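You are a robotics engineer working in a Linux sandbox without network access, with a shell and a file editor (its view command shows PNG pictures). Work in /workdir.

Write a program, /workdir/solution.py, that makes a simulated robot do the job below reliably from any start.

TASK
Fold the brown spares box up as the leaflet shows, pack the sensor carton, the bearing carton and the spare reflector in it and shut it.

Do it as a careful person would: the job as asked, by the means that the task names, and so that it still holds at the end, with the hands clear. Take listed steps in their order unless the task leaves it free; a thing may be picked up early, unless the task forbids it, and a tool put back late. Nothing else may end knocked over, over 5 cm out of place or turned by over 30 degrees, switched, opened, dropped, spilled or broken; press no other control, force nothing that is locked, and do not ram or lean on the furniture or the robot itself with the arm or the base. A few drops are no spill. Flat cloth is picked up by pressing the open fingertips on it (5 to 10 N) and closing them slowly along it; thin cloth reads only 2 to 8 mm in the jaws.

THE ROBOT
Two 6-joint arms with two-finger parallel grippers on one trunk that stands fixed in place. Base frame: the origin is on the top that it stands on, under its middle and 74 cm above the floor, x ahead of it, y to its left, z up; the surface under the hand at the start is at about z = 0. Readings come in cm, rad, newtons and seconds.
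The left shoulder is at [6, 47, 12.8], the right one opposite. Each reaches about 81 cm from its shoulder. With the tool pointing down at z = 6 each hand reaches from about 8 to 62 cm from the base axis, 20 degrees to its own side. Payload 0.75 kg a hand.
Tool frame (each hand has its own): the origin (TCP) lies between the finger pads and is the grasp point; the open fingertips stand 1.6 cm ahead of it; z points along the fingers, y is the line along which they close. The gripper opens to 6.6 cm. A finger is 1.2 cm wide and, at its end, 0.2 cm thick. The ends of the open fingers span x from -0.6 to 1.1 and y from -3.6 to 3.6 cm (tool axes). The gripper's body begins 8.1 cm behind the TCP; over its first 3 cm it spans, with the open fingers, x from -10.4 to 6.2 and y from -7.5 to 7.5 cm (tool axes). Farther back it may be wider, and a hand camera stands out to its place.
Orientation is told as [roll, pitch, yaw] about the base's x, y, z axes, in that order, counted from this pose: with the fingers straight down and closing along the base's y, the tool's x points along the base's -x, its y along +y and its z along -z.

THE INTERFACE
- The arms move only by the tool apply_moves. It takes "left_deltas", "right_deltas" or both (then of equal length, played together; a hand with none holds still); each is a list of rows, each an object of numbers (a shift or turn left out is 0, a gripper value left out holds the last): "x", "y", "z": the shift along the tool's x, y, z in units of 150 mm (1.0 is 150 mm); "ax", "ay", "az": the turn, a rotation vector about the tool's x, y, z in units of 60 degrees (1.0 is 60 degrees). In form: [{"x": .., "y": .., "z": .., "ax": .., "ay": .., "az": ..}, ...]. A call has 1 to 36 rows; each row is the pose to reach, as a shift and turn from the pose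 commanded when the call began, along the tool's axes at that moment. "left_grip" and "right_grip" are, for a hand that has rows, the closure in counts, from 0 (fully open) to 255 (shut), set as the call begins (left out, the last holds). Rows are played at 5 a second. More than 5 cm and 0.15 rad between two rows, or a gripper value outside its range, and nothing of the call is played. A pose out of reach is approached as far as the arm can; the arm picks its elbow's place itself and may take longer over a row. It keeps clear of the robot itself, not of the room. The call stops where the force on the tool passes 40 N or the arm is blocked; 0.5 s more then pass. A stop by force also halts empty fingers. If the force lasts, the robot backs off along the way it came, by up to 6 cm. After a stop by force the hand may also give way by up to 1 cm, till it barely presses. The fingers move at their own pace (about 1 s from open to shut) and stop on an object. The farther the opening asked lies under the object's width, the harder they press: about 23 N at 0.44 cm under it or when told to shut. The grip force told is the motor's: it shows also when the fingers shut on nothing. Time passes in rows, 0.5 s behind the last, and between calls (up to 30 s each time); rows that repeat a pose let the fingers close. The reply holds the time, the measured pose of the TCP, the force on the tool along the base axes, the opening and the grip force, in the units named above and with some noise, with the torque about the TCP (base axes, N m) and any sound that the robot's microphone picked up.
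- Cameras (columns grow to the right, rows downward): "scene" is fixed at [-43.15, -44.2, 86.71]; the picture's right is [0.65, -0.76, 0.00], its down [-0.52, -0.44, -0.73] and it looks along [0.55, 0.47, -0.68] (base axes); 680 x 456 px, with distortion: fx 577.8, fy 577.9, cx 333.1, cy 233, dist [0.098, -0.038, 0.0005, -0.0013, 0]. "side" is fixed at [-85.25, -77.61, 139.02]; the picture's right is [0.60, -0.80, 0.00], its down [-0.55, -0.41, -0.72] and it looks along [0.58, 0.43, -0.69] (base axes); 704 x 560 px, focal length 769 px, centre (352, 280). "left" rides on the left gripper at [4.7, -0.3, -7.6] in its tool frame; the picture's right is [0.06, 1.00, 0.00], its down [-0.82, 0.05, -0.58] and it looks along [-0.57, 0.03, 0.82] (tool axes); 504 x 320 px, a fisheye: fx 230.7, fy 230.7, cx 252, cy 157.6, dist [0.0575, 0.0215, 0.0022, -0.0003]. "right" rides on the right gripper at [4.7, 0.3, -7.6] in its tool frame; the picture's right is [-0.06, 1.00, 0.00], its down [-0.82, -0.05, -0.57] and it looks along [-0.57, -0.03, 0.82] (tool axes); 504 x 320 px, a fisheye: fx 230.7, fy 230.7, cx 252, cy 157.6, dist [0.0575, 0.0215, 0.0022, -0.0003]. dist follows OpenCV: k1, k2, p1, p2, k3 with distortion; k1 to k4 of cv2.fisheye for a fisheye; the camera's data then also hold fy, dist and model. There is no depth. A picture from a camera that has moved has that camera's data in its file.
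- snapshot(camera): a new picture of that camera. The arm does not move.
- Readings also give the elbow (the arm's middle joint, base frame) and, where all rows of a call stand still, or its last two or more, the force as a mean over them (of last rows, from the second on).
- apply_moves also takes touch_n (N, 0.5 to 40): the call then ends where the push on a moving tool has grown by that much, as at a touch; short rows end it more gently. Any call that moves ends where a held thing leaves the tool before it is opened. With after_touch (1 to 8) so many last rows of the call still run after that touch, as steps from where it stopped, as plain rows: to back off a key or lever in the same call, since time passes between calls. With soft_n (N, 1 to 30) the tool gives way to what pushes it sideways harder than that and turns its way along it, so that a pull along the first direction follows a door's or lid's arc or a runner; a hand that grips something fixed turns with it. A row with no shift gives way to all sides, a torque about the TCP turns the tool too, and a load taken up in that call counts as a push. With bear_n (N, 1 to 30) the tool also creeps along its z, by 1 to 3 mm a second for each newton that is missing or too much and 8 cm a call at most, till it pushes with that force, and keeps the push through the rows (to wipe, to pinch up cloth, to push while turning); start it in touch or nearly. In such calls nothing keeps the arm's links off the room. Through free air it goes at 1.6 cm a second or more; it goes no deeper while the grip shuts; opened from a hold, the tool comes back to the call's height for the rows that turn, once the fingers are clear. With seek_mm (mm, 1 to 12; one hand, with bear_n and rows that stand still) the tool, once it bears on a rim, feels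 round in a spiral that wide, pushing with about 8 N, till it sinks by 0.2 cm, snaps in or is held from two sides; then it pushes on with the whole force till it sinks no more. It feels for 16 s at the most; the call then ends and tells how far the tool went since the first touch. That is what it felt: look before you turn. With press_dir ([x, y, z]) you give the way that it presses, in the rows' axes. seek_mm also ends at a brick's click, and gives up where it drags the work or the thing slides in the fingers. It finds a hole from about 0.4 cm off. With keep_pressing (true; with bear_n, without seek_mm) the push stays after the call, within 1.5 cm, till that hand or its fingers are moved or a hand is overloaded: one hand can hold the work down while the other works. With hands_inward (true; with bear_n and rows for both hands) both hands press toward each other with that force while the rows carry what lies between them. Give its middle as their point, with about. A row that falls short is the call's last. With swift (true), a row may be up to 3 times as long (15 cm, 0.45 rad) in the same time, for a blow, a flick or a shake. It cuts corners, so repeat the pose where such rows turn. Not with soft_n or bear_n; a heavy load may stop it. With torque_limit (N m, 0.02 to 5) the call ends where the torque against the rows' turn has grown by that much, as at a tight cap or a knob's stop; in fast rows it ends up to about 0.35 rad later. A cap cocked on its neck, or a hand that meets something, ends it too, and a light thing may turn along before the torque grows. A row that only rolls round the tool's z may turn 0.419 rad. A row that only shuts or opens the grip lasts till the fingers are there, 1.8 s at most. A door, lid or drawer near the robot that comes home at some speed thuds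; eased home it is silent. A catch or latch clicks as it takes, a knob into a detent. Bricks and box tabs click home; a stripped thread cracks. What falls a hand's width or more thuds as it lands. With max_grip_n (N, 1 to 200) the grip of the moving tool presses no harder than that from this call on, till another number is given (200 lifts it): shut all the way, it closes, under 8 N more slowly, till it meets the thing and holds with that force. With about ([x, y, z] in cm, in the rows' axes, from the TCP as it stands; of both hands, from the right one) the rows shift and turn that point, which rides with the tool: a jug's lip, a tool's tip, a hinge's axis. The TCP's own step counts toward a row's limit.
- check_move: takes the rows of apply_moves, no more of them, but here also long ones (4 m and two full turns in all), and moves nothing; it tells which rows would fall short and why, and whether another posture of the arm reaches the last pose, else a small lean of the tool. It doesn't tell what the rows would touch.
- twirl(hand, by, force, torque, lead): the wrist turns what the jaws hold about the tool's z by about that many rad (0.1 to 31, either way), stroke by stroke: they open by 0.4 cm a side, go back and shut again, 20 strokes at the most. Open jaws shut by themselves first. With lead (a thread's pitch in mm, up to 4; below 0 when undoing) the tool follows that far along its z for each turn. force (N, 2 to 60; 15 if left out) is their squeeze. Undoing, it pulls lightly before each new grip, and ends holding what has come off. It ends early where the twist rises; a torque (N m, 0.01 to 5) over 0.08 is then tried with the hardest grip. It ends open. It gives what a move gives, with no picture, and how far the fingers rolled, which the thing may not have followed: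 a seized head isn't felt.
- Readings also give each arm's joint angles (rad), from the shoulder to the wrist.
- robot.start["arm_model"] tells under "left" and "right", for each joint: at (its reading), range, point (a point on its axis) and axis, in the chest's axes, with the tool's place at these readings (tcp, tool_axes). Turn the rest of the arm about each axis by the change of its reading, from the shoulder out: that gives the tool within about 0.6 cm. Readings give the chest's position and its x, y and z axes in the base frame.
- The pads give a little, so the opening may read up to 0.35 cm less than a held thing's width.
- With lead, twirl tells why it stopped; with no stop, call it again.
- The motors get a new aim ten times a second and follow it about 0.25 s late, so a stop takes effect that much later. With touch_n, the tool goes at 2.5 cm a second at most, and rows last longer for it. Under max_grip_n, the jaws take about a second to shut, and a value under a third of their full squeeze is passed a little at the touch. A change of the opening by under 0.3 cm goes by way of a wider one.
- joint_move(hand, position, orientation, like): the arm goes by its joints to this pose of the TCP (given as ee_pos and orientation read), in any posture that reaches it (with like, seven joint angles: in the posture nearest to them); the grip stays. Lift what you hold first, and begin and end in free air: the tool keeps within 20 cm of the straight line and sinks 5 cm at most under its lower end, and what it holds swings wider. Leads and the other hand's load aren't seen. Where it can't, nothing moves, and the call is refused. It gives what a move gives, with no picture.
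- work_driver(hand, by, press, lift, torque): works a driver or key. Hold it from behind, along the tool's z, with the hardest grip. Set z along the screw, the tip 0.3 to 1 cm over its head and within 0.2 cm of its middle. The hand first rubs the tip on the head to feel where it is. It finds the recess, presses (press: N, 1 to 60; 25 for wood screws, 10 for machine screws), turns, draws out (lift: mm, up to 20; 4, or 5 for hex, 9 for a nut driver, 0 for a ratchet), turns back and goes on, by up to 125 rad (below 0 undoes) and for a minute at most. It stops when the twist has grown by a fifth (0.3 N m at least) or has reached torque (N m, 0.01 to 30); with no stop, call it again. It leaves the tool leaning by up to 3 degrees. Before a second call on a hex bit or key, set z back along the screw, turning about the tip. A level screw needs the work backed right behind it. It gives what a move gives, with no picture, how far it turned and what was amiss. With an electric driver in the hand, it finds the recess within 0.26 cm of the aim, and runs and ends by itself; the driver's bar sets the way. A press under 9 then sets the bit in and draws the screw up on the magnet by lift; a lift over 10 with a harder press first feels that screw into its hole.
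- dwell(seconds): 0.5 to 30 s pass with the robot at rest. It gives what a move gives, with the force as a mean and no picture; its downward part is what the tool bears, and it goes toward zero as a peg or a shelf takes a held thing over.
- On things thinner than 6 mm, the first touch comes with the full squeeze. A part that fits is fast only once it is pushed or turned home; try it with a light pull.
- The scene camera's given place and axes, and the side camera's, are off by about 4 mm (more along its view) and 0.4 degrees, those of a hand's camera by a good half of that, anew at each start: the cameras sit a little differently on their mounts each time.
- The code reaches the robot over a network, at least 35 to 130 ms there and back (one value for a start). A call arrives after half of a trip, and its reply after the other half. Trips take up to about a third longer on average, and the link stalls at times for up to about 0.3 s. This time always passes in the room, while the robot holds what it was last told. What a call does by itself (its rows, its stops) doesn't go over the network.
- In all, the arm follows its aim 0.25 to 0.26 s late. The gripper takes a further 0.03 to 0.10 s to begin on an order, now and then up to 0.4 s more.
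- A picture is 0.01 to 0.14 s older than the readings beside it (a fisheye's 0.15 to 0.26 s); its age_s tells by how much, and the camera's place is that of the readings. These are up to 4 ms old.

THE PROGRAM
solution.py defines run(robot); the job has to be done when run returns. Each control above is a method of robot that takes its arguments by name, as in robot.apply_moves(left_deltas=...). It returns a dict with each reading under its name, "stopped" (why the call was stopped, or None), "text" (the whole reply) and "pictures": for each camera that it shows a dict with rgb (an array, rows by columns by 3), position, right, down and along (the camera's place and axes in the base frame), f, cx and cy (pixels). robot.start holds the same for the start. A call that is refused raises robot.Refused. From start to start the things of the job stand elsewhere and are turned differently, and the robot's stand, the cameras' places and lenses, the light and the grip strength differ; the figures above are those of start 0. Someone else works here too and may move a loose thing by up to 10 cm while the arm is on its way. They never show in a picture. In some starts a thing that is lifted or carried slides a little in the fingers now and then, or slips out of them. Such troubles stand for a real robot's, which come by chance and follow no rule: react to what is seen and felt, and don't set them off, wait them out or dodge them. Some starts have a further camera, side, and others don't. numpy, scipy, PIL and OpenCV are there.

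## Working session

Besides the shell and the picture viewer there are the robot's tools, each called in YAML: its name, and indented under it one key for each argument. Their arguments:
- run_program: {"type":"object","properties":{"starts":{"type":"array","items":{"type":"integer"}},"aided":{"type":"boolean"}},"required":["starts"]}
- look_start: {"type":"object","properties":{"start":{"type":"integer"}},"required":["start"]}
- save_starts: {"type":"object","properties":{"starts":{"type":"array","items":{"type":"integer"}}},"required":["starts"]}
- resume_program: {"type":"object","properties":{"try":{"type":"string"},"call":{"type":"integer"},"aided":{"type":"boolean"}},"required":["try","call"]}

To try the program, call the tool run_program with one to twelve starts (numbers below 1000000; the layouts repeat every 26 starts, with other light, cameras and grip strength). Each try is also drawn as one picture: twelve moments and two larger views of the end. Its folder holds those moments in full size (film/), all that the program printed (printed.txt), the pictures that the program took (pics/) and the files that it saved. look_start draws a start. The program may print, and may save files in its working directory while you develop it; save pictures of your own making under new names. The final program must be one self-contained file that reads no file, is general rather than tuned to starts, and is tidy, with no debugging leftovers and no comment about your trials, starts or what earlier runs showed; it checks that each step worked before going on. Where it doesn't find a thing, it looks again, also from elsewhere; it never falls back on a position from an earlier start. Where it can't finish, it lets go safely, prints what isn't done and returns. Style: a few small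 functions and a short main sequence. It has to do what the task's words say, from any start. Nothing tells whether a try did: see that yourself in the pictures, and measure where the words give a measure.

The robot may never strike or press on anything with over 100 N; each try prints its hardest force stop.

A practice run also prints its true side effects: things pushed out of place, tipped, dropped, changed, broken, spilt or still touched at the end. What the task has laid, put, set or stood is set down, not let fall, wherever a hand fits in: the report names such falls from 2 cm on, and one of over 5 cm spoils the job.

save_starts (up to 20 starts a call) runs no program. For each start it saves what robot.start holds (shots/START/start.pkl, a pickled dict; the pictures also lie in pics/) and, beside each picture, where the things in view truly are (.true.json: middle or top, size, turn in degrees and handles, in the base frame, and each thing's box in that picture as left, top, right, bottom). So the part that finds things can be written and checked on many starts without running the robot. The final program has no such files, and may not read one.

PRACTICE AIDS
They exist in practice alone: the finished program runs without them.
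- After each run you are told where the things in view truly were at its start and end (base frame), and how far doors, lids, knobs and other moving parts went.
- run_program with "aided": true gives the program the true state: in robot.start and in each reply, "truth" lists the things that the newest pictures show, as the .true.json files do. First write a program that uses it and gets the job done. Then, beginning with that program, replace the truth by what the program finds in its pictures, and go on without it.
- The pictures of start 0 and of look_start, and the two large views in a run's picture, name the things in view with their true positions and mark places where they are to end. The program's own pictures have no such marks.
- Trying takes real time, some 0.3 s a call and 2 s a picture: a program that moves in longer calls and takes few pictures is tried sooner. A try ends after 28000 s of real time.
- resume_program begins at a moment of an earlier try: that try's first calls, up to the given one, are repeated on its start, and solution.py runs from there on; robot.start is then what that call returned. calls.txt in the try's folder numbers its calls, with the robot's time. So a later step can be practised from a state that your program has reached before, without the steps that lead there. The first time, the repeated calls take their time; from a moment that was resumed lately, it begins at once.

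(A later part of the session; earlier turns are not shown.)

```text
truly, at the end (base frame, cm): brown spares box middle [19.4, -6.7, 0.2], turned 179.0 degrees; sensor carton middle [16.0, -10.0, 1.4], turned 179.0 degrees; brown spares box inside top [19.4, -6.9, 0.3], turned 179.0 degrees; bearing carton middle [24.1, -7.0, 1.3], turned -91.0 degrees; spare reflector middle [16.7, -4.3, 1.2], turned 179.0 degrees; orange wiper middle [35.2, 35.7, 1.9], its own corners [[25.3, 33.6, 2.6], [26.5, 41.3, 0.1], [45.1, 45.6, 0.1], [32.3, 31.2, 1.0]], 28% lying open; blue t-shirt middle [57.2, 37.6, 4.6], its own corners (two of the hem, then the upper outer ends) [[47.3, 41.9, 0.2], [50.5, 40.0, 0.1], [47.5, 33.6, 3.1], [47.5, 35.1, 0.4]], the middle of its top edge [63.0, 35.4, 7.9], 13% lying open; brown spares box left back ear middle [25.3, -14.6, 2.6], turned to 91.0 degrees (shut 90.0, open 0.0); brown spares box back wall middle [19.3, -14.9, 2.6], turned to 89.2 degrees (shut 90.0, open 0.0); leaflet middle [49.0, -14.8, 13.3], turned -94.0 degrees; brown spares box right back ear middle [13.3, -14.4, 2.6], turned to 91.0 degrees (shut 90.0, open 0.0); brown spares box lid middle [19.4, -7.3, 4.6], turned to 93.2 degrees (shut 90.0, open 0.0); brown spares box left lid wing middle [27.7, -7.1, 2.8], turned to 87.8 degrees (shut 90.0, open 0.0); brown spares box left side middle [28.1, -6.8, 2.6], turned to 89.6 degrees (shut 90.0, open 0.0); spares tray middle [14.7, 14.7, 0.7], turned -99.0 degrees; brown spares box right lid wing middle [11.2, -6.9, 2.8], turned to 87.8 degrees (shut 90.0, open 0.0)
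truly, parts that move: brown spares box left side turns from 90 (shut) to 0 (open) degrees: 0 at the start, 0 to 133 on the way, 89.6 at the end; brown spares box left front ear turns from 90 (shut) to 0 (open) degrees: -0 at the start, -1.3 to 148.1 on the way, 89.6 at the end; brown spares box left back ear turns from 90 (shut) to 0 (open) degrees: 0 at the start, 0 to 149.2 on the way, 91 at the end; brown spares box front wall turns from 90 (shut) to 0 (open) degrees: -0 at the start, -2 to 90.5 on the way, 89.5 at the end; brown spares box wall top turns from 90 (shut) to 0 (open) degrees: -0 at the start, -0.4 to 98.3 on the way, 78.9 at the end; brown spares box inner wall turns from 90 (shut) to 0 (open) degrees: 0 at the start, 0 to 108.3 on the way, 100.1 at the end; brown spares box back wall turns from 90 (shut) to 0 (open) degrees: -0 at the start, -1.6 to 90.6 on the way, 89.2 at the end; brown spares box left lid wing turns from 90 (shut) to 0 (open) degrees: 0 at the start, 0 to 145.8 on the way, 87.8 at the end

start 230: the program ran to its end; ended at 1315 s after 596 calls; force stops 0; side effects: none; picture: runs/092_start230/film.png
truly, at the start (base frame, cm): brown spares box middle [16.8, -16.8, 0.2], turned 151.0 degrees; sensor carton middle [20.6, 10.3, 1.5], turned -177.0 degrees; brown spares box inside top [16.7, -16.9, 0.3], turned 151.0 degrees; bearing carton middle [20.7, 18.3, 1.4], turned -177.0 degrees; spare reflector middle [20.7, 26.3, 1.3], turned 176.0 degrees; brown spares box left front ear middle [31.7, -12.8, 0.2], turned to -0.0 degrees (shut 90.0, open 0.0); brown spares box front wall middle [22.0, -7.5, 0.2], turned to -0.0 degrees (shut 90.0, open 0.0); brown spares box wall top middle [23.3, -5.1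, 0.2], turned to -0.0 degrees (shut 90.0, open 0.0); brown spares box inner wall middle [24.6, -2.8, 0.2], turned to 0.0 degrees (shut 90.0, open 0.0); brown spares box left side middle [26.5, -22.1, 0.2], turned to 0.0 degrees (shut 90.0, open 0.0); leaflet middle [48.0, -8.1, 13.3], turned -93.0 degrees; brown spares box right front ear middle [12.4, -2.0, 0.2], turned to -0.0 degrees (shut 90.0, open 0.0); brown spares box right side middle [7.1, -11.4, 0.2], turned to 0.0 degrees (shut 90.0, open 0.0); spares tray middle [20.7, 18.3, 0.7], turned 180.0 degrees; brown spares box left back ear middle [21.3, -31.3, 0.2], turned to 0.0 degrees (shut 90.0, open 0.0); brown spares box back wall middle [11.7, -26.0, 0.2], turned to -0.0 degrees (shut 90.0, open 0.0)
truly, at the end (base frame, cm): brown spares box middle [19.3, -7.2, 0.2], turned -178.0 degrees; sensor carton middle [16.1, -10.4, 1.4], turned -178.0 degrees; brown spares box inside top [19.3, -7.4, 0.3], turned -178.0 degrees; bearing carton middle [23.5, -7.4, 1.3], turned -177.0 degrees; spare reflector middle [16.7, -5.1, 1.2], turned -178.0 degrees; orange wiper middle [35.2, 35.7, 1.9], its own corners [[25.3, 33.6, 2.6], [26.5, 41.3, 0.1], [45.1, 45.6, 0.1], [32.3, 31.2, 1.0]], 28% lying open; blue t-shirt middle [57.2, 37.6, 4.6], its own corners (two of the hem, then the upper outer ends) [[47.3, 41.9, 0.2], [50.5, 40.0, 0.1], [47.5, 33.6, 3.1], [47.5, 35.1, 0.4]], the middle of its top edge [63.0, 35.4, 7.9], 13% lying open; brown spares box left back ear middle [25.5, -14.8, 2.6], turned to 89.4 degrees (shut 90.0, open 0.0); brown spares box back wall middle [19.5, -15.5, 2.6], turned to 87.4 degrees (shut 90.0, open 0.0); brown spares box right back ear middle [13.5, -15.2, 2.6], turned to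 89.4 degrees (shut 90.0, open 0.0); spares tray middle [20.7, 18.3, 0.7], turned 180.0 degrees; brown spares box lid middle [19.3, -7.9, 4.8], turned to 93.8 degrees (shut 90.0, open 0.0); brown spares box left lid wing middle [27.5, -7.4, 2.9], turned to 87.8 degrees (shut 90.0, open 0.0); brown spares box left side middle [27.9, -6.9, 2.6], turned to 89.6 degrees (shut 90.0, open 0.0); leaflet middle [48.0, -8.1, 13.3], turned -93.0 degrees; brown spares box right lid wing middle [11.0, -7.9, 2.9], turned to 89.0 degrees (shut 90.0, open 0.0)
truly, parts that move: brown spares box left front ear turns from 90 (shut) to 0 (open) degrees: -0 at the start, -0.7 to 149.4 on the way, 89.6 at the end; brown spares box front wall turns from 90 (shut) to 0 (open) degrees: -0 at the start, -1.4 to 90.6 on the way, 89.5 at the end; brown spares box wall top turns from 90 (shut) to 0 (open) degrees: -0 at the start, -0.4 to 98.2 on the way, 79.8 at the end; brown spares box inner wall turns from 90 (shut) to 0 (open) degrees: 0 at the start, 0 to 108.7 on the way, 99.2 at the end; brown spares box left side turns from 90 (shut) to 0 (open) degrees: 0 at the start, 0 to 130.1 on the way, 89.6 at the end; brown spares box right front ear turns from 90 (shut) to 0 (open) degrees: -0 at the start, -2 to 149.1 on the way, 89.6 at the end; brown spares box right side turns from 90 (shut) to 0 (open) degrees: 0 at the start, 0 to 128.5 on the way, 89.6 at the end; brown spares box left back ear turns from 90 (shut) to 0 (open) degrees: 0 at the start, -0.9 to 148.1 on the way, 89.4 at the end
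```

```bash
cd /workdir && cp solution.py dev/final_092.py; for s in 208 218; do echo == $s; cat runs/092_start$s/printed.txt; ls runs/092_start$s; ls runs/092_start$s/pics | tail -20; done; for d in runs/092_*; do echo $d; cat $d/printed.txt; done
```

```text
== 208
Not done: the wings, the flap, packing the sensor carton, packing the bearing carton, packing the spare reflector, shutting the lid, clearing the hands
calls.txt
film
film.png
pics
printed.txt
solution.py
601_right.json
601_right.png
602_scene.json
602_scene.png
605_right.json
605_right.png
606_scene.json
606_scene.png
623_right.json
623_right.png
624_scene.json
624_scene.png
627_right.json
627_right.png
628_scene.json
628_scene.png
645_right.json
645_right.png
646_scene.json
646_scene.png
== 218
Not done: the flap, packing the sensor carton, packing the bearing carton, packing the spare reflector, shutting the lid, clearing the hands
calls.txt
film
film.png
pics
printed.txt
solution.py
597_right.json
597_right.png
598_scene.json
598_scene.png
617_right.json
617_right.png
618_scene.json
618_scene.png
637_right.json
637_right.png
638_scene.json
638_scene.png
657_right.json
657_right.png
658_scene.json
658_scene.png
677_right.json
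677_right.png
678_scene.json
678_scene.png
runs/092_start208
Not done: the wings, the flap, packing the sensor carton, packing the bearing carton, packing the spare reflector, shutting the lid, clearing the hands
runs/092_start210
runs/092_start212
runs/092_start214
runs/092_start216
runs/092_start218
Not done: the flap, packing the sensor carton, packing the bearing carton, packing the spare reflector, shutting the lid, clearing the hands
runs/092_start220
runs/092_start222
runs/092_start224
runs/092_start226
runs/092_start228
runs/092_start230
```

```bash
cd /workdir && cat src/e_fold.py
```

```text
# ---------------------------------------------------------------------------------------------- getting ready
# Work places (x, y, yaw) at which both arms reach the part of the box that is being worked on.

FLAT_PLACE, EAR_PLACE, FRONT_PLACE = (16.5, -17.5, 0), (20.2, -16.8, 0), (18, -13, 0)
TURN_PLACE, TIP_PLACE = (14.5, -18.5, -12), (10.5, -18.5, -65)
BACK_PLACE, PACK_PLACE = (18, 0, 0), (19.5, -6.7, 0)
SIDES, WINGS = [('side', 1), ('side', -1)], [('wing', 1), ('wing', -1)]
EARS = [('front ear', 1), ('back ear', 1), ('back ear', -1), ('front ear', -1)]
ANY_ANGLE, PRESS, UPRIGHT = np.arange(0, 101, 4), 12, 88


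def find_blank(job):
    """Finds the flat blank with the scene camera, or else with the help of the right hand's camera."""
    belief, pictures = job.belief, [job.picture()]
    belief.state[:3] = FLAT_PLACE
    for y in (-28, -12, None):
        state, spread = belief.state.copy(), belief.spread.copy()
        belief.search(pictures, np.arange(-180, 180, 5))
        belief.doubt(slice(0, 3), [1.5, 1.5, 5])
        agree, share = belief.fit(pictures)
        if agree > 50 and share > 0.75:
            return
        belief.state, belief.spread = state, spread
        if y:
            pictures = [job.view(job.right, pose([18, y, 24], rz(90)), 20), job.picture()]
    raise Failed('the blank was not found')


def calibrate(job, views):
    """Learns the joint offsets and camera mounts from pictures of the blank, which must lie still meanwhile."""
    find_blank(job)
    belief = job.belief
    state, spread = belief.state.copy(), belief.spread.copy()
    shares = []
    for hand in job.right, job.left:
        pictures = [job.view(hand, goal) for goal in views[hand.side]]
        hand.park()
        if not belief.state[MOUNT[hand.side]].any():
            any(belief.seat_camera(picture) for picture in pictures)
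        shares += [belief.fit([picture], (40, 28, 16, 8, 4, 3))[1] for picture in pictures]
    scene = job.picture()
    found, _, _, wrong = find_edges(scene, belief.camera(scene), belief.state, 2)
    if min(shares) > 0.55 and wrong < 0.2 * len(found):
        return True
    belief.state, belief.spread = state, spread


def is_at(job, place, within=(1.2, 1.2, 4)):
    return (np.abs(job.place() - place) < within).all()


def slide_blank(job):
    """Slides the flat blank to its work place under a fingertip of each hand."""
    job.left.park()
    job.look(job.right, np.array([2, -2, 15]), rz(90))
    if is_at(job, FLAT_PLACE, (1.2, 1.2, 5)):
        return True
    start = job.place()
    end = FLAT_PLACE + np.clip(FLAT_PLACE - start, -2.5, 2.5) * Z  # the soft arms trail in the turn
    front = min(([-6, 16], [0, 16], [6, 16], [11, 11]), key=lambda p: np.linalg.norm(job.at([*p, 0])[0] - [20, 5, 0]))
    back = max(([0, -7], [6, -7]), key=lambda p: -abs(job.at([*p, 0])[0][0] - 19))
    spots = {job.left: np.r_[front, CARD], job.right: np.r_[back, CARD]}
    lean = {job.right: rx(5), job.left: next((rx(-a) for a in (5, 12, 20) if all(
        job.left.reaches(pose(job.at(spots[job.left] + 8 * Z, place=p)[0], rx(-a)), 0.15) for p in (start, end))), rx(-28))}

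    def on(hand, share, height=0, force=0):
        here, ahead = (job.at(spots[hand], place=start + s * (end - start))[0] for s in (share, share + 0.01))
        pull = (ahead - here) / (np.linalg.norm(ahead - here) + 1e-3) * (share > 0)
        return pose(here + height * Z, lean[hand], push=force * (0.4 * pull - Z))

    job.right.go(on(job.right, 0, 8), gap=0)
    job.left.go(on(job.left, 0, 8), gap=0)
    job.move({hand: [on(hand, 0, 1)] for hand in spots})
    job.move({hand: [on(hand, 0, 0, 1), on(hand, 0, 0, 5)] for hand in spots}, step=0.4)
    job.move({hand: [on(hand, share, 0, np.clip(13 - hand.load, 5, 10)) for share in np.linspace(0, 1, 11)]
              for hand in spots}, step=0.7)
    job.move({hand: [on(hand, 1, 0), on(hand, 1, 8)] for hand in spots})
    job.belief.state[:3] = end


# ---------------------------------------------------------------------------------------------- folding

def look_at_floor(job, unsure=()):
    job.look(job.right, np.array([0, -3, 15]), rz(90), dict.fromkeys(unsure, ANY_ANGLE))


def hold_down(job, hand, spot, R, force):
    """Presses the shut fingertips on a spot of the box."""
    hand.over(job.at(spot + Z, R), spot[2] + 9, gap=0)
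    hand.go(job.at(spot, R, push=-2 * Z), job.at(spot, R, push=-force * Z), step=0.4)


class Pinch:
    """The right hand astride a side's crease: its inner finger holds the floor down, the outer one folds."""

    def __init__(self, job, s):
        self.job, self.hand, self.s, self.foot, self.level = job, job.right, s, np.array([7.65 * s, 0, CARD]), 0

    def pose(self, roll, gap, down=0.0, inward=0.0, shift=0):
        R = ry(self.s * (self.level - roll)) @ rz(90)
        return self.job.at(self.foot + shift, R, self.s * gap / 2, -down * Z - inward * self.s * X)

    def finger(self, which):
        """Where the inner (1) or the outer (-1) fingertip is."""
        return self.job.in_box(self.hand.tip(which * self.s))

    def bear(self):
        """Presses the inner finger on the card, and corrects the card's height if the force is far off."""
        hand = self.hand
        hand.go(self.pose(0, OPEN, PRESS), step=0.3, turn=0.02)
        self.foot[2] += 0.6 * (hand.load - np.clip(hand.load, PRESS, PRESS + 8)) * hand.softness()

    def seat(self):
        """Feels for the bench with the outer finger, then presses the inner one on the card beside it."""
        hand, beyond = self.hand, OPEN * self.s * X - CARD * Z
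        hand.go(*(self.pose(-7, -OPEN, shift=beyond + height * Z) for height in (7, 1)), gap=OPEN, squeeze=9)
        hand.settle()
        hand.go(self.pose(-7, -OPEN, 3, shift=beyond), step=0.4)
        bench = self.finger(-1)[2]
        self.foot[2] = bench + CARD
        hand.go(self.pose(0, OPEN, shift=0.3 * Z), self.pose(0, OPEN), self.pose(0, OPEN, PRESS), step=0.3)
        self.foot = self.finger(1)
        for gain in 1, 0.7:
            self.level += gain * np.degrees((self.finger(-1)[2] - bench) / OPEN)
            self.bear()

    def step_in(self, distance):
        """Sets the inner finger back from the crease, toward which it has crept."""
        self.hand.go(self.pose(0, OPEN), self.pose(0, OPEN, shift=0.3 * Z), step=0.3)
        self.foot[0] -= self.s * distance
        self.hand.go(self.pose(0, OPEN, shift=0.3 * Z), self.pose(0, OPEN), step=0.3)
        self.bear()

    def stroke(self, rest, give, squeeze, roll):
        """Nips the side, which stands at the angle rest, and rolls it up. Tells whether it stayed in the jaws."""
        hand, clamp = self.hand, rest > 33
        gap = 0.8 if clamp else 4.8 * cos(rest) + 0.6
        least = max(gap - give, 0)
        press, firm = (PRESS, PRESS) if rest > 20 else (16 if self.s > 0 else PRESS, 17)
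        hand.go(*(self.pose(0, g, press) for g in np.linspace(hand.gap, gap, int((hand.gap - gap) / 1.2) + 3)),
                *[self.pose(0, gap, press, 3)] * 3, gap=least, squeeze=squeeze)
        gap = hand.gap
        if gap < least + (0.1 if clamp else 0.3):
            return rest > 20 and not clamp  # the outer finger has slid under a steep side, which can be clamped now
        hand.go(*(self.pose(a, gap, np.interp(a, (0, 44), (press, firm)), 3) for a in np.r_[0, np.linspace(0, roll, 8)]), turn=0.06)
        self.job.wait(8 if clamp else 3)
        gap = hand.gap
        if gap < least + 0.1:
            return False
        if clamp:
            hand.go(*(self.pose(a, gap, 6) for a in np.linspace(roll, 0, 6)))
            return True
        if firm > PRESS:
            hand.go(self.pose(roll, gap, PRESS - 1, 3))
        for opening in min(gap + 0.9, OPEN), OPEN:
            hand.go(*[self.pose(roll, opening, 6)] * 2, gap=opening, squeeze=squeeze)
        hand.go(*(self.pose(a, OPEN, 6) for a in np.linspace(roll, 0, 4)[1:]))
        if not rest and gap < 5.35:
            self.step_in(5.6 - gap)
        self.bear()
        return True

    def leave(self):
        tip, R, _ = self.hand.goal()
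        self.hand.go((tip + 0.7 * Z, R, np.zeros(6)))
        self.hand.go(*[self.hand.goal()] * 4, self.pose(0, OPEN, shift=7 * Z - self.s * X), gap=OPEN)


def fold_side(job, side):
    """Folds up a side in ever larger strokes, since it springs back after each."""
    look_at_floor(job, [side])
    if job.angle(side) > 73:
        return True
    if side[1] < 0:
        carry(job, EAR_PLACE)
    pinch, nip = Pinch(job, side[1]), 12 + 1.5 * (job.attempt % 3)
    pinch.seat()
    for needed_below, *stroke in (14, 0, 1, nip, 13), (18, 5, 2, 12, 44), (28, 23, 2, 14, 44), (90, 39, 1, 20, 54):
        if job.angle(side) < needed_below and not pinch.stroke(*stroke):
            break
    else:
        job.expect({side: 78})
    pinch.leave()


def carry(job, *places):
    """Slides the box through these places by its far side."""
    if not is_at(job, places[-1]):
        grip, R = np.array([8.9, 0, 2.8]), ry(6) @ rz(90)
        job.right.over(job.at(grip, R), 9, gap=3.5)
        job.right.grip(0)
        job.right.go(*(job.at(grip, R, place=place) for leg in zip((job.place(), *places), places)
                       for place in np.linspace(*leg, 5)[1:]), step=1, turn=0.05)
        job.belief.state[:3] = places[-1]
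        job.right.grip(3.5)
        look_at_floor(job)
    return is_at(job, places[-1])


def fold_ear(job, fold):
    """Clamps an ear and twists it inward, while the left hand holds the blank down."""
    look_at_floor(job)
    hand, sx, sy = job.right, fold[1], PANELS[fold][1][1]
    most, rest = 151, 88
    spot = np.array([7 if fold == EARS[-1] else -6.5, 16.5, 0.4])
    if np.linalg.norm(job.in_box(job.left.tip()) - spot) > 3:
        hand.go(job.at([0, -8, 14], rz(60)))
        hold_down(job, job.left, spot, rx(-30), 10)

    def on(angle, height=0, down=1):
        tip = [sx * (8.65 - 3.5 * sin(angle)), sy * (7.8 + 3.5 * cos(angle)), 2.6 + height]
        return job.at(tip, rz(sx * sy * (angle - 90)), push=-down * Z)

    if sx * sy > 0:
        hand.go(job.at([0, -2, 11], rz(0)))
    hand.go(on(job.angle(fold), 5, 0), on(job.angle(fold), 0, 0), gap=4)
    hand.grip(0)
    if hand.gap < 0.1:
        raise Failed('the ear was missed')
    hand.go(*(on(angle) for angle in np.linspace(job.angle(fold), most, 16)))
    job.wait(8)
    held = hand.gap > 0.1
    job.expect({fold: rest if held else rest / 2})
    hand.go(*(on(angle) for angle in np.linspace(most, rest, 5)))
    hand.go(*[on(rest, 0, 0)] * 3, on(rest, 6, 0), gap=3)
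    return held


def tipped(job, grip, crease, angle, down=0.0, place=None, R=np.eye(3)):
    """The pose of a hand that holds the box at grip, when the box is tipped about a crease of its floor."""
    hinge = np.array([0, crease, CARD / 2])
    return job.at(hinge + rx(angle) @ (grip - hinge), rx(angle) @ R, push=-down * min(1, 0.3 + abs(angle) / 15) * Z, place=place)


def crease_front(job):
    """Breaks the front wall's crease by taking an ear, squaring its side and tipping the box forward."""
    job.left.park()
    look_at_floor(job, ['front'])
    if job.angle('front') > 18:
        return True
    carry(job, TURN_PLACE, TIP_PLACE)
    hand, grip, R = job.right, np.array([-4.7, 7.8, 2]), ry(2)
    hand.over(job.at(grip + [-0.5, 0, 0.8], ry(-10)), 9, gap=3)
    hand.grip(0)
    hand.go(*(tipped(job, grip, 8.15, angle, 7, R=R) for angle in np.linspace(0, -52, 11)))
    job.wait(8)
    hand.go(*(tipped(job, grip, 8.15, angle, 3, R=R) for angle in np.linspace(-46, 0, 9)))
    hand.go(*[job.at(grip, R)] * 3, job.at(grip + 7.5 * Z), gap=3)
    job.expect({'front': 26})


def spoke(angle):
    """The direction that rises by this angle from the box's +y."""
    return np.array([0, cos(angle), sin(angle)])


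def hold_side(job, s):
    """Clamps a side so that it stands upright, and presses the box to the bench."""
    hand, grip, R = job.right, np.array([8.65 * s, -2.5, 1.8]), ry(-10 * s) @ rx(26) @ rz(90)
    hand.go(job.at(grip + [0, -3, 7], R), job.at(grip + [s, -2, 4], R), job.at(grip + 0.3 * s * X, R), gap=5)
    hand.go(*[job.at(grip, R)] * 6, gap=0)
    hand.go(job.at(grip, R, push=-10 * Z))


def leave_side(job):
    tip, R, _ = job.right.goal()
    job.right.go(*[(tip, R, np.zeros(6))] * 3, gap=4)
    job.right.back_off(8)


def roll_front(job):
    """Raises the front wall, rolls its top and the inner wall over the ears and squeezes them together."""
    hand, job.clicks = job.left, 0
    foot, top, rim = np.array([[0, 8.15, 0.15], [0, 8.1, 4.95], [0, 7.45, 4.95]])

    def finger(tip, lean, gap, push=(0, 0, 0)):
        return job.at(tip, rx(-lean), -gap / 2, push)

    def under_edge(angle):
        return foot + 10.2 * spoke(angle) - 1.8 * Z

    job.right.over(job.at([0, -12, 12], rx(26) @ rz(90)), 12)
    job.look(hand, np.array([0, 20, 16]), rx(-10) @ rz(-90), {'front': ANY_ANGLE})
    rest = max(job.angle('front') - 3, 21)
    hand.go(job.at([0, 24, 14], rx(-28)), gap=0)
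    hold_side(job, 1)
    hand.go(*(finger(under_edge(rest) + shift, 28, 0) for shift in ([0, 2.5, 5], [0, 1.2, 1], [0, 0.5, 0])))
    hand.go(*(finger(under_edge(a), 28, 0, 2 * spoke(a + 90) - 2 * cos(a) * spoke(a)) for a in np.linspace(rest, 52, 5)), step=0.8)
    hand.go(*(finger(under_edge(54), 28, gap, 2 * spoke(150)) for gap in (0, 1.2, 2.4, 3.6, 4.6, 5.2, 5.2)), gap=5.2)
    hand.go(*(finger(foot + 8.4 * spoke(a), 28, 5.2, 2 * spoke(a + 100)) for a in np.linspace(54, 88, 5)), step=0.8)
    hand.go(*(finger(top + 4 * spoke(a), 28, 5.2, 5 * spoke(a + 90) - Y) for a in range(100, 173, 6)), step=0.2)
    leave_side(job)
    hold_side(job, -1)
    job.wait(2)
    leave_side(job)
    job.right.go(job.at([0, -15, 15], rx(10) @ rz(90)))
    hand.go(finger(top + 4 * spoke(172), 4, 5.2, -5 * Z - Y))
    for angles in (175, 190), (200, 210), (220, 230), (240, 250):
        gaps = [1.1 - 3.2 * cos(a) + 0.6 * (a < 195) for a in angles]
        hand.go(*(finger(rim + [0, 3.2, 2.6] * spoke(a), 4, gap, -5 * Z) for a, gap in zip(angles, gaps)), step=0.4, gap=gaps[-1])
    hand.go(*(finger([0, 8.3 - gap, 0.9], 2, gap, -3 * Z) for gap in (1.6, 1.2, 1.1, 1.1)), gap=0)
    for _ in range(90):  # the creases yield only slowly
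        job.wait(10)
        if hand.gap < 0.92:
            break
    job.wait(8)
    rolled = 0.6 < hand.gap < 0.92
    hand.go(*[job.at([0, 7.9, 1.3], rx(-2))] * 4, job.at([0, 7.9, 9], rx(-2)), gap=OPEN)
    if rolled:
        job.expect({'front': 90, 'top': 80, 'inner': 100, **dict.fromkeys(SIDES + EARS, 89)})
    return rolled


def latch_front(job):
    """Presses on the wall top till both tabs are heard to click into their slots."""
    hand, R = job.left, rx(-10) @ rz(-90)
    job.look(hand, np.array([0, 12, 16]), R)
    hand.go(job.at([0, 7.6, 7], R), gap=0)
    for force in 3, 8, 14:
        if job.clicks < 2:
            hand.go(*[job.at([0, 7.6, 5.1], R, push=-force * Z)] * 5, step=0.4)
    hand.go(job.at([0, 8, 10], R))
    return job.clicks >= 2


def fold_back(job):
    """Folds the back wall by taking the box by its front wall and standing it on its back."""
    hand, grip = job.right, np.array([0, 7.8, 2.2])
    job.left.park()
    look_at_lid(job)
    if job.angle('back') > 24:
        return True
    hand.go(job.at(grip + 14 * Z), job.at(grip), gap=4)
    hand.grip(0, rows=5)
    if not 0.5 < hand.gap < 1.4:
        raise Failed('the front wall was missed')
    hand.go(*(tipped(job, grip, -8.15, angle) for angle in (8, 16, 24)), tipped(job, grip, -8.15, 24, 0, BACK_PLACE), step=1)
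    job.belief.state[:3] = BACK_PLACE
    hand.go(*(tipped(job, grip, -8.15, angle, 4) for angle in np.linspace(24, 96, 10)))
    job.wait(8)
    hand.go(*(tipped(job, grip, -8.15, angle) for angle in np.linspace(84, 20, 7)))
    job.belief.state[:3] = PACK_PLACE
    job.expect({'back': 36})
    hand.go(tipped(job, grip, -8.15, 10), tipped(job, grip, -8.15, 0), step=1)
    hand.go(*[job.at(grip)] * 3, job.at(grip + 18 * Z), gap=4)


def look_at_lid(job, unsure=()):
    job.look(job.right, np.array([0, -10, 22]), rz(90), dict.fromkeys(('back', *unsure), ANY_ANGLE))


def present_lid(job):
    """Finds the lid, and brings the box back to its place if it has crept away."""
    look_at_lid(job)
    if not is_at(job, PACK_PLACE, (1.3, 2, 4)):
        job.left.park()
        carry(job, PACK_PLACE)
        look_at_lid(job)


def steady_box(job):
    """Holds the box by the left fingertips on its floor."""
    spot = np.array([0, 0.3, CARD])
    if np.linalg.norm(job.in_box(job.left.tip()) - spot) > 2:
        job.left.over(job.at(spot + 9 * Z, rx(-30)), 9, gap=0)
        hold_down(job, job.left, spot, rx(-30), 10)


def along_lid(distance, slope, x=0.0):
    """A point of the back wall and lid, which rise in line from the floor's back crease."""
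    return np.array([x, -8.15, CARD / 2]) + distance * spoke(180 - slope)


def behind_lid(job, edge, slope, depth, R, finger, room=0):
    """The pose with a finger behind a point (distance, x) of the lid's far edge, and that deep under it."""
    return job.at(along_lid(edge[0], slope, edge[1]) - [0, CARD / 2 + room, depth], R, finger)


def raise_lid(job, edge, depth, R, finger, lean=0):
    """Lifts the lid upright by its far edge with the rear one of the open fingers."""
    steady_box(job)
    slope = job.angle('back')
    job.right.over(behind_lid(job, edge, slope, 3, ry(lean) @ R, finger, 1.5), 22, gap=2 * abs(finger))
    job.right.go(*(behind_lid(job, edge, slope, depth, ry(lean) @ R, finger)
                   for slope, depth, lean in np.linspace((slope, 3, lean), (UPRIGHT, depth, 0), 8)), step=1)


def clamp_lid(job, rear):
    """Shuts the jaws on the lid, while the rear finger stays where it is."""
    hand = job.right
    tip, R, wrench = hand.goal()
    hand.go(*((tip + rear * way * R @ Y, R, wrench) for way in (0, 0.5, 1.1, 1.7, 2.1, 2.1, 2.1)), gap=0)
    if hand.gap < 0.1:
        raise Failed('the lid was missed')


def fold_wing(job, wing):
    """Clamps a wing of the upright lid and twists it inward; the hand leans away as it nears the lid."""
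    present_lid(job)
    hand, s, most, rest = job.right, wing[1], 138, 78

    def on(angle, height=0):
        R = rz(90 + s * (angle - 90))
        return job.at(along_lid(16.9 + height, UPRIGHT, 8.25 * s) + 2.9 * R @ X, R @ ry(min(0.3 * angle, 12)))

    raise_lid(job, (18.3, 11.15 * s), 1.4, rz(90 - 90 * s), -2.25 * s, -10)
    clamp_lid(job, -s)
    hand.go(*(on(angle) for angle in np.linspace(10, most, 14)))
    job.wait(8)
    job.expect({wing: rest})
    hand.go(*(on(angle) for angle in np.linspace(most, rest, 6)))
    hand.go(*[on(rest)] * 5, on(rest, 7), gap=3)
    look_at_lid(job, [wing])
    return job.angle(wing) > 50


def crimp_wing(job, wing):
    """Squeezes a wing toward the upright lid, so far that it springs back to a right angle."""
    present_lid(job)
    hand, s, place = job.right, wing[1], job.place()

    def astride(yaw, gap, force):
        R = rx(yaw / 4) @ rz(-s * yaw)
        return job.at(along_lid(16.6, 86, 4.8 * s) - CARD / 2 * Y + 0.6 * s * R @ X, R, -gap / 2, force * (0.4 * Y - s * X))

    edge, R = (24.1, 5.8 * s), rx(11) @ rz(-45 * s)
    raise_lid(job, edge, 7.5, R, -OPEN / 2)
    for yaw, gap, force in (45, 5.1, 1), (36, 4.1, 1.5), (25, 3, 1.5), (16, 1.95, 1):
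        hand.go(astride(yaw, gap + 0.5, force))
        hand.grip(gap, rows=2)
    job.wait(8)
    held = hand.squeeze > 1
    job.expect({wing: 88 if held else 80})
    hand.go(astride(45, OPEN, 0), gap=OPEN)
    hand.go(*(behind_lid(job, edge, *stage, R, -OPEN / 2, 1) for stage in np.linspace((UPRIGHT, 7.5), (30, 2), 7)), step=1.5)
    look_at_lid(job, [wing])
    return held and is_at(job, place, (0.7, 1.5, 3.5)) and job.angle(wing) > (70 if job.attempt > 1 else 86)


def fold_flap(job):
    """Clamps the flap of the upright lid and bends it by laying the lid back."""
    present_lid(job)
    hand = job.right

    def on(slope, angle, height=0):
        R = rx(90 - slope - angle)
        return job.at(along_lid(20.1, slope) + (1.2 + height) * R @ Z, R)

    raise_lid(job, (24.1, 0), 2.8, rz(0), -2.25)
    clamp_lid(job, -1)
    hand.go(*(on(*angles) for angles in np.linspace((UPRIGHT, 0), (10, 135), 16)), step=1.5)
    job.wait(8)
    job.expect({'flap': 76})
    hand.go(on(20, 100), on(30, 76))
    hand.go(*[on(30, 76)] * 4, on(30, 76, 8), gap=4)
    look_at_lid(job, ['flap'])
    return job.angle('flap') > 55
```

```bash
cd /workdir && cat src/d_job.py src/g_main.py
```

```text
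class Job:
    """The robot, its two hands and what is known of the box."""

    def __init__(self, robot):
        self.robot, self.belief, self.clicks, self.attempt = robot, Belief(), 0, 0
        self.left, self.right = Hand(self, 'left'), Hand(self, 'right')

    def take(self, reply):
        self.left.read(reply)
        self.right.read(reply)
        self.clicks += sum(line.count('click') for line in reply['text'].split('\n') if line.startswith('heard'))
        return reply

    def wait(self, seconds):
        self.take(self.robot.dwell(seconds=seconds))

    def move(self, goals, step=2.5, turn=0.1, gap=None, squeeze=200):
        """Leads the hands through their poses in step. Tells whether all that they held stayed in the jaws."""
        paths = {hand: [hand.goal()] for hand in goals}
        for ends in zip(*goals.values()):
            legs = [(path, path[-1], end) for path, end in zip(paths.values(), ends)]
            n = max(int(np.linalg.norm(change) / most) + 1 for _, a, b in legs
                    for change, most in ((b[0] - a[0], step), (turn_of(a[1].T @ b[1]), turn), (b[2] - a[2], 3)))
            for path, a, b in legs:
                path += [between(a, b, (k + 1) / n) for k in range(n)]
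        if not all(hand.reaches(goal) for hand in goals for goal in goals[hand]):
            raise Failed('a pose is out of reach')
        grips = {} if gap is None else {hand.side + '_grip': round(255 * (1 - gap / OPEN)) for hand in goals}
        done, kept = 1, True
        while done < len(path):
            rows = {hand.side + '_deltas': hand.rows(paths[hand][done:done + 36]) for hand in paths}
            reply = self.take(self.robot.apply_moves(**rows, **grips, **({'max_grip_n': squeeze} if grips else {})))
            done += 36
            if reply['stopped'] or 'short by' in reply['text']:
                for hand in self.left, self.right:  # a stop makes both arms aim at where they stand
                    paths.setdefault(hand, [hand.goal()] * len(path))
                    hand.settle(0.72 * hand.load)
                if 'left the tool' not in reply['text']:
                    raise Failed(reply['stopped'] or 'a move fell short')
                row = re.search(r'stopped in row (\d+)', reply['text'])
                done, kept = done - 37 + int(row[1]) if row else done, False
        return kept

    def angle(self, fold):
        return self.belief.state[FOLD[fold]]

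    def expect(self, angles):
        for fold, angle in angles.items():
            self.belief.state[FOLD[fold]] = angle

    def place(self):
        return self.belief.state[:3].copy()

    def at(self, tip, R=np.eye(3), finger=0.0, push=(0, 0, 0), place=None):
        """A pose given in the frame of the box, where it is or at another place (x, y, yaw)."""
        x, y, yaw = self.place() if place is None else place
        return pose(rz(yaw) @ tip + [x, y, 0], rz(yaw) @ R, finger, rz(yaw) @ push)

    def in_box(self, point):
        x, y, yaw = self.place()
        return rz(-yaw) @ (point - np.array([x, y, 0]))

    def picture(self, hand=None):
        """A new picture of a hand's camera, or of the scene camera."""
        name = hand.side if hand else 'scene'
        picture = dict(self.robot.snapshot(camera=name)['pictures'][name], name=name)
        if hand:
            picture.update(told=hand.told, joints=hand.joints())
        return dict(picture, kinds=card_and_bench(picture))

    def view(self, hand, goal, height=0):
        """A picture from this pose, with the jaws open and the arm at rest."""
        hand.over(goal, height, gap=OPEN)
        self.wait(0.5)
        hand.settle()
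        return self.picture(hand)

    def look(self, hand, tip, R, unsure=None):
        """Finds the box anew from a pose in its frame; unsure gives the angles that some folds may have."""
        for rise, least_share in (0, 0.75), (0, 0.75), (6, 0.7), (12, 0.62):
            before = self.place()
            pictures = [self.view(hand, self.at(tip + rise * Z, R), tip[2]), self.picture()]
            found = self.belief.track(pictures, unsure or {}, least_share)
            if found and (np.abs(self.place() - before) < [3, 3, 12]).all():
                return
        raise Failed('the box was not recognised')


# ---------------------------------------------------------------------------------------------- the job

FIRST_VIEWS = {'right': [pose([17, -22, 15], rz(90)), pose([14, -16, 15], rz(10))],
               'left': [pose([18, 2, 15], rx(-10) @ rz(-90)), pose([16, -3, 15], rx(-22) @ rz(-10))]}
MORE_VIEWS = {'right': [pose([22, -18, 14], rz(165)), pose([23, -14, 6], ry(-30) @ rz(90)),
                        pose([11, -22, 6], ry(30) @ rz(90)), pose([22, -14, 12], rz(-60))],
              'left': [pose([22, -2, 12], rx(-10) @ rz(-165)), pose([16, -7, 7], rx(-5) @ rz(-30)),
                       pose([15, -2, 8], rx(-28))]}


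def let_go(job):
    """Sets down a spare that is held, opens the hands, draws them back and parks them."""
    def set_down_load(hand):
        tip, R, _ = hand.goal()
        if hand is job.left and hand.gap > 3 and hand.squeeze > 5:
            hand.feel_down((np.r_[tip[:2], 0.5], R, np.zeros(6)), 0.3)

    retreats = (set_down_load, lambda hand: hand.back_off(0.6), lambda hand: hand.grip(min(hand.gap + 1.5, OPEN) * (hand.gap > 0.1)),
                lambda hand: hand.back_off(6), Hand.settle, Hand.park, Hand.park)
    for retreat, hand in product(retreats, (job.right, job.left)):
        with suppress(Failed, job.robot.Refused):
            retreat(hand)


def persist(job, step, *arguments):
    """Repeats a step till it finds its work done, and tells whether it came to that."""
    for job.attempt in range(3 if step is shut_lid else 10):
        try:
            if step(job, *arguments):
                return True
        except (Failed, job.robot.Refused):
            let_go(job)
    return False


def clear_hands(job):
    job.left.park()
    job.right.park()
    return True


STEPS = [('finding the blank', clear_hands), ('finding the blank', calibrate, FIRST_VIEWS),
         ('placing the blank', slide_blank), ('placing the blank', calibrate, MORE_VIEWS),
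         *(('the sides', fold_side, side) for side in SIDES),
         ('the ears', carry, EAR_PLACE), *(('the ears', fold_ear, ear) for ear in EARS),
         ('the front wall', crease_front), ('the front wall', carry, TURN_PLACE, FRONT_PLACE),
         ('the front wall', roll_front), ('the front wall', latch_front), ('the back wall', fold_back),
         *(('the wings', step, wing) for wing in WINGS for step in (fold_wing, crimp_wing)), ('the flap', fold_flap),
         *((f'packing the {name}', pack, spare) for name, spare in SPARES.items()),
         ('shutting the lid', shut_lid), ('clearing the hands', clear_hands)]


def run(robot):
    job = Job(robot)
    for i, (_, *step) in enumerate(STEPS):
        if not persist(job, *step):
            let_go(job)
            print('Not done:', ', '.join(dict.fromkeys(name for name, *_ in STEPS[i:])))
            return
```

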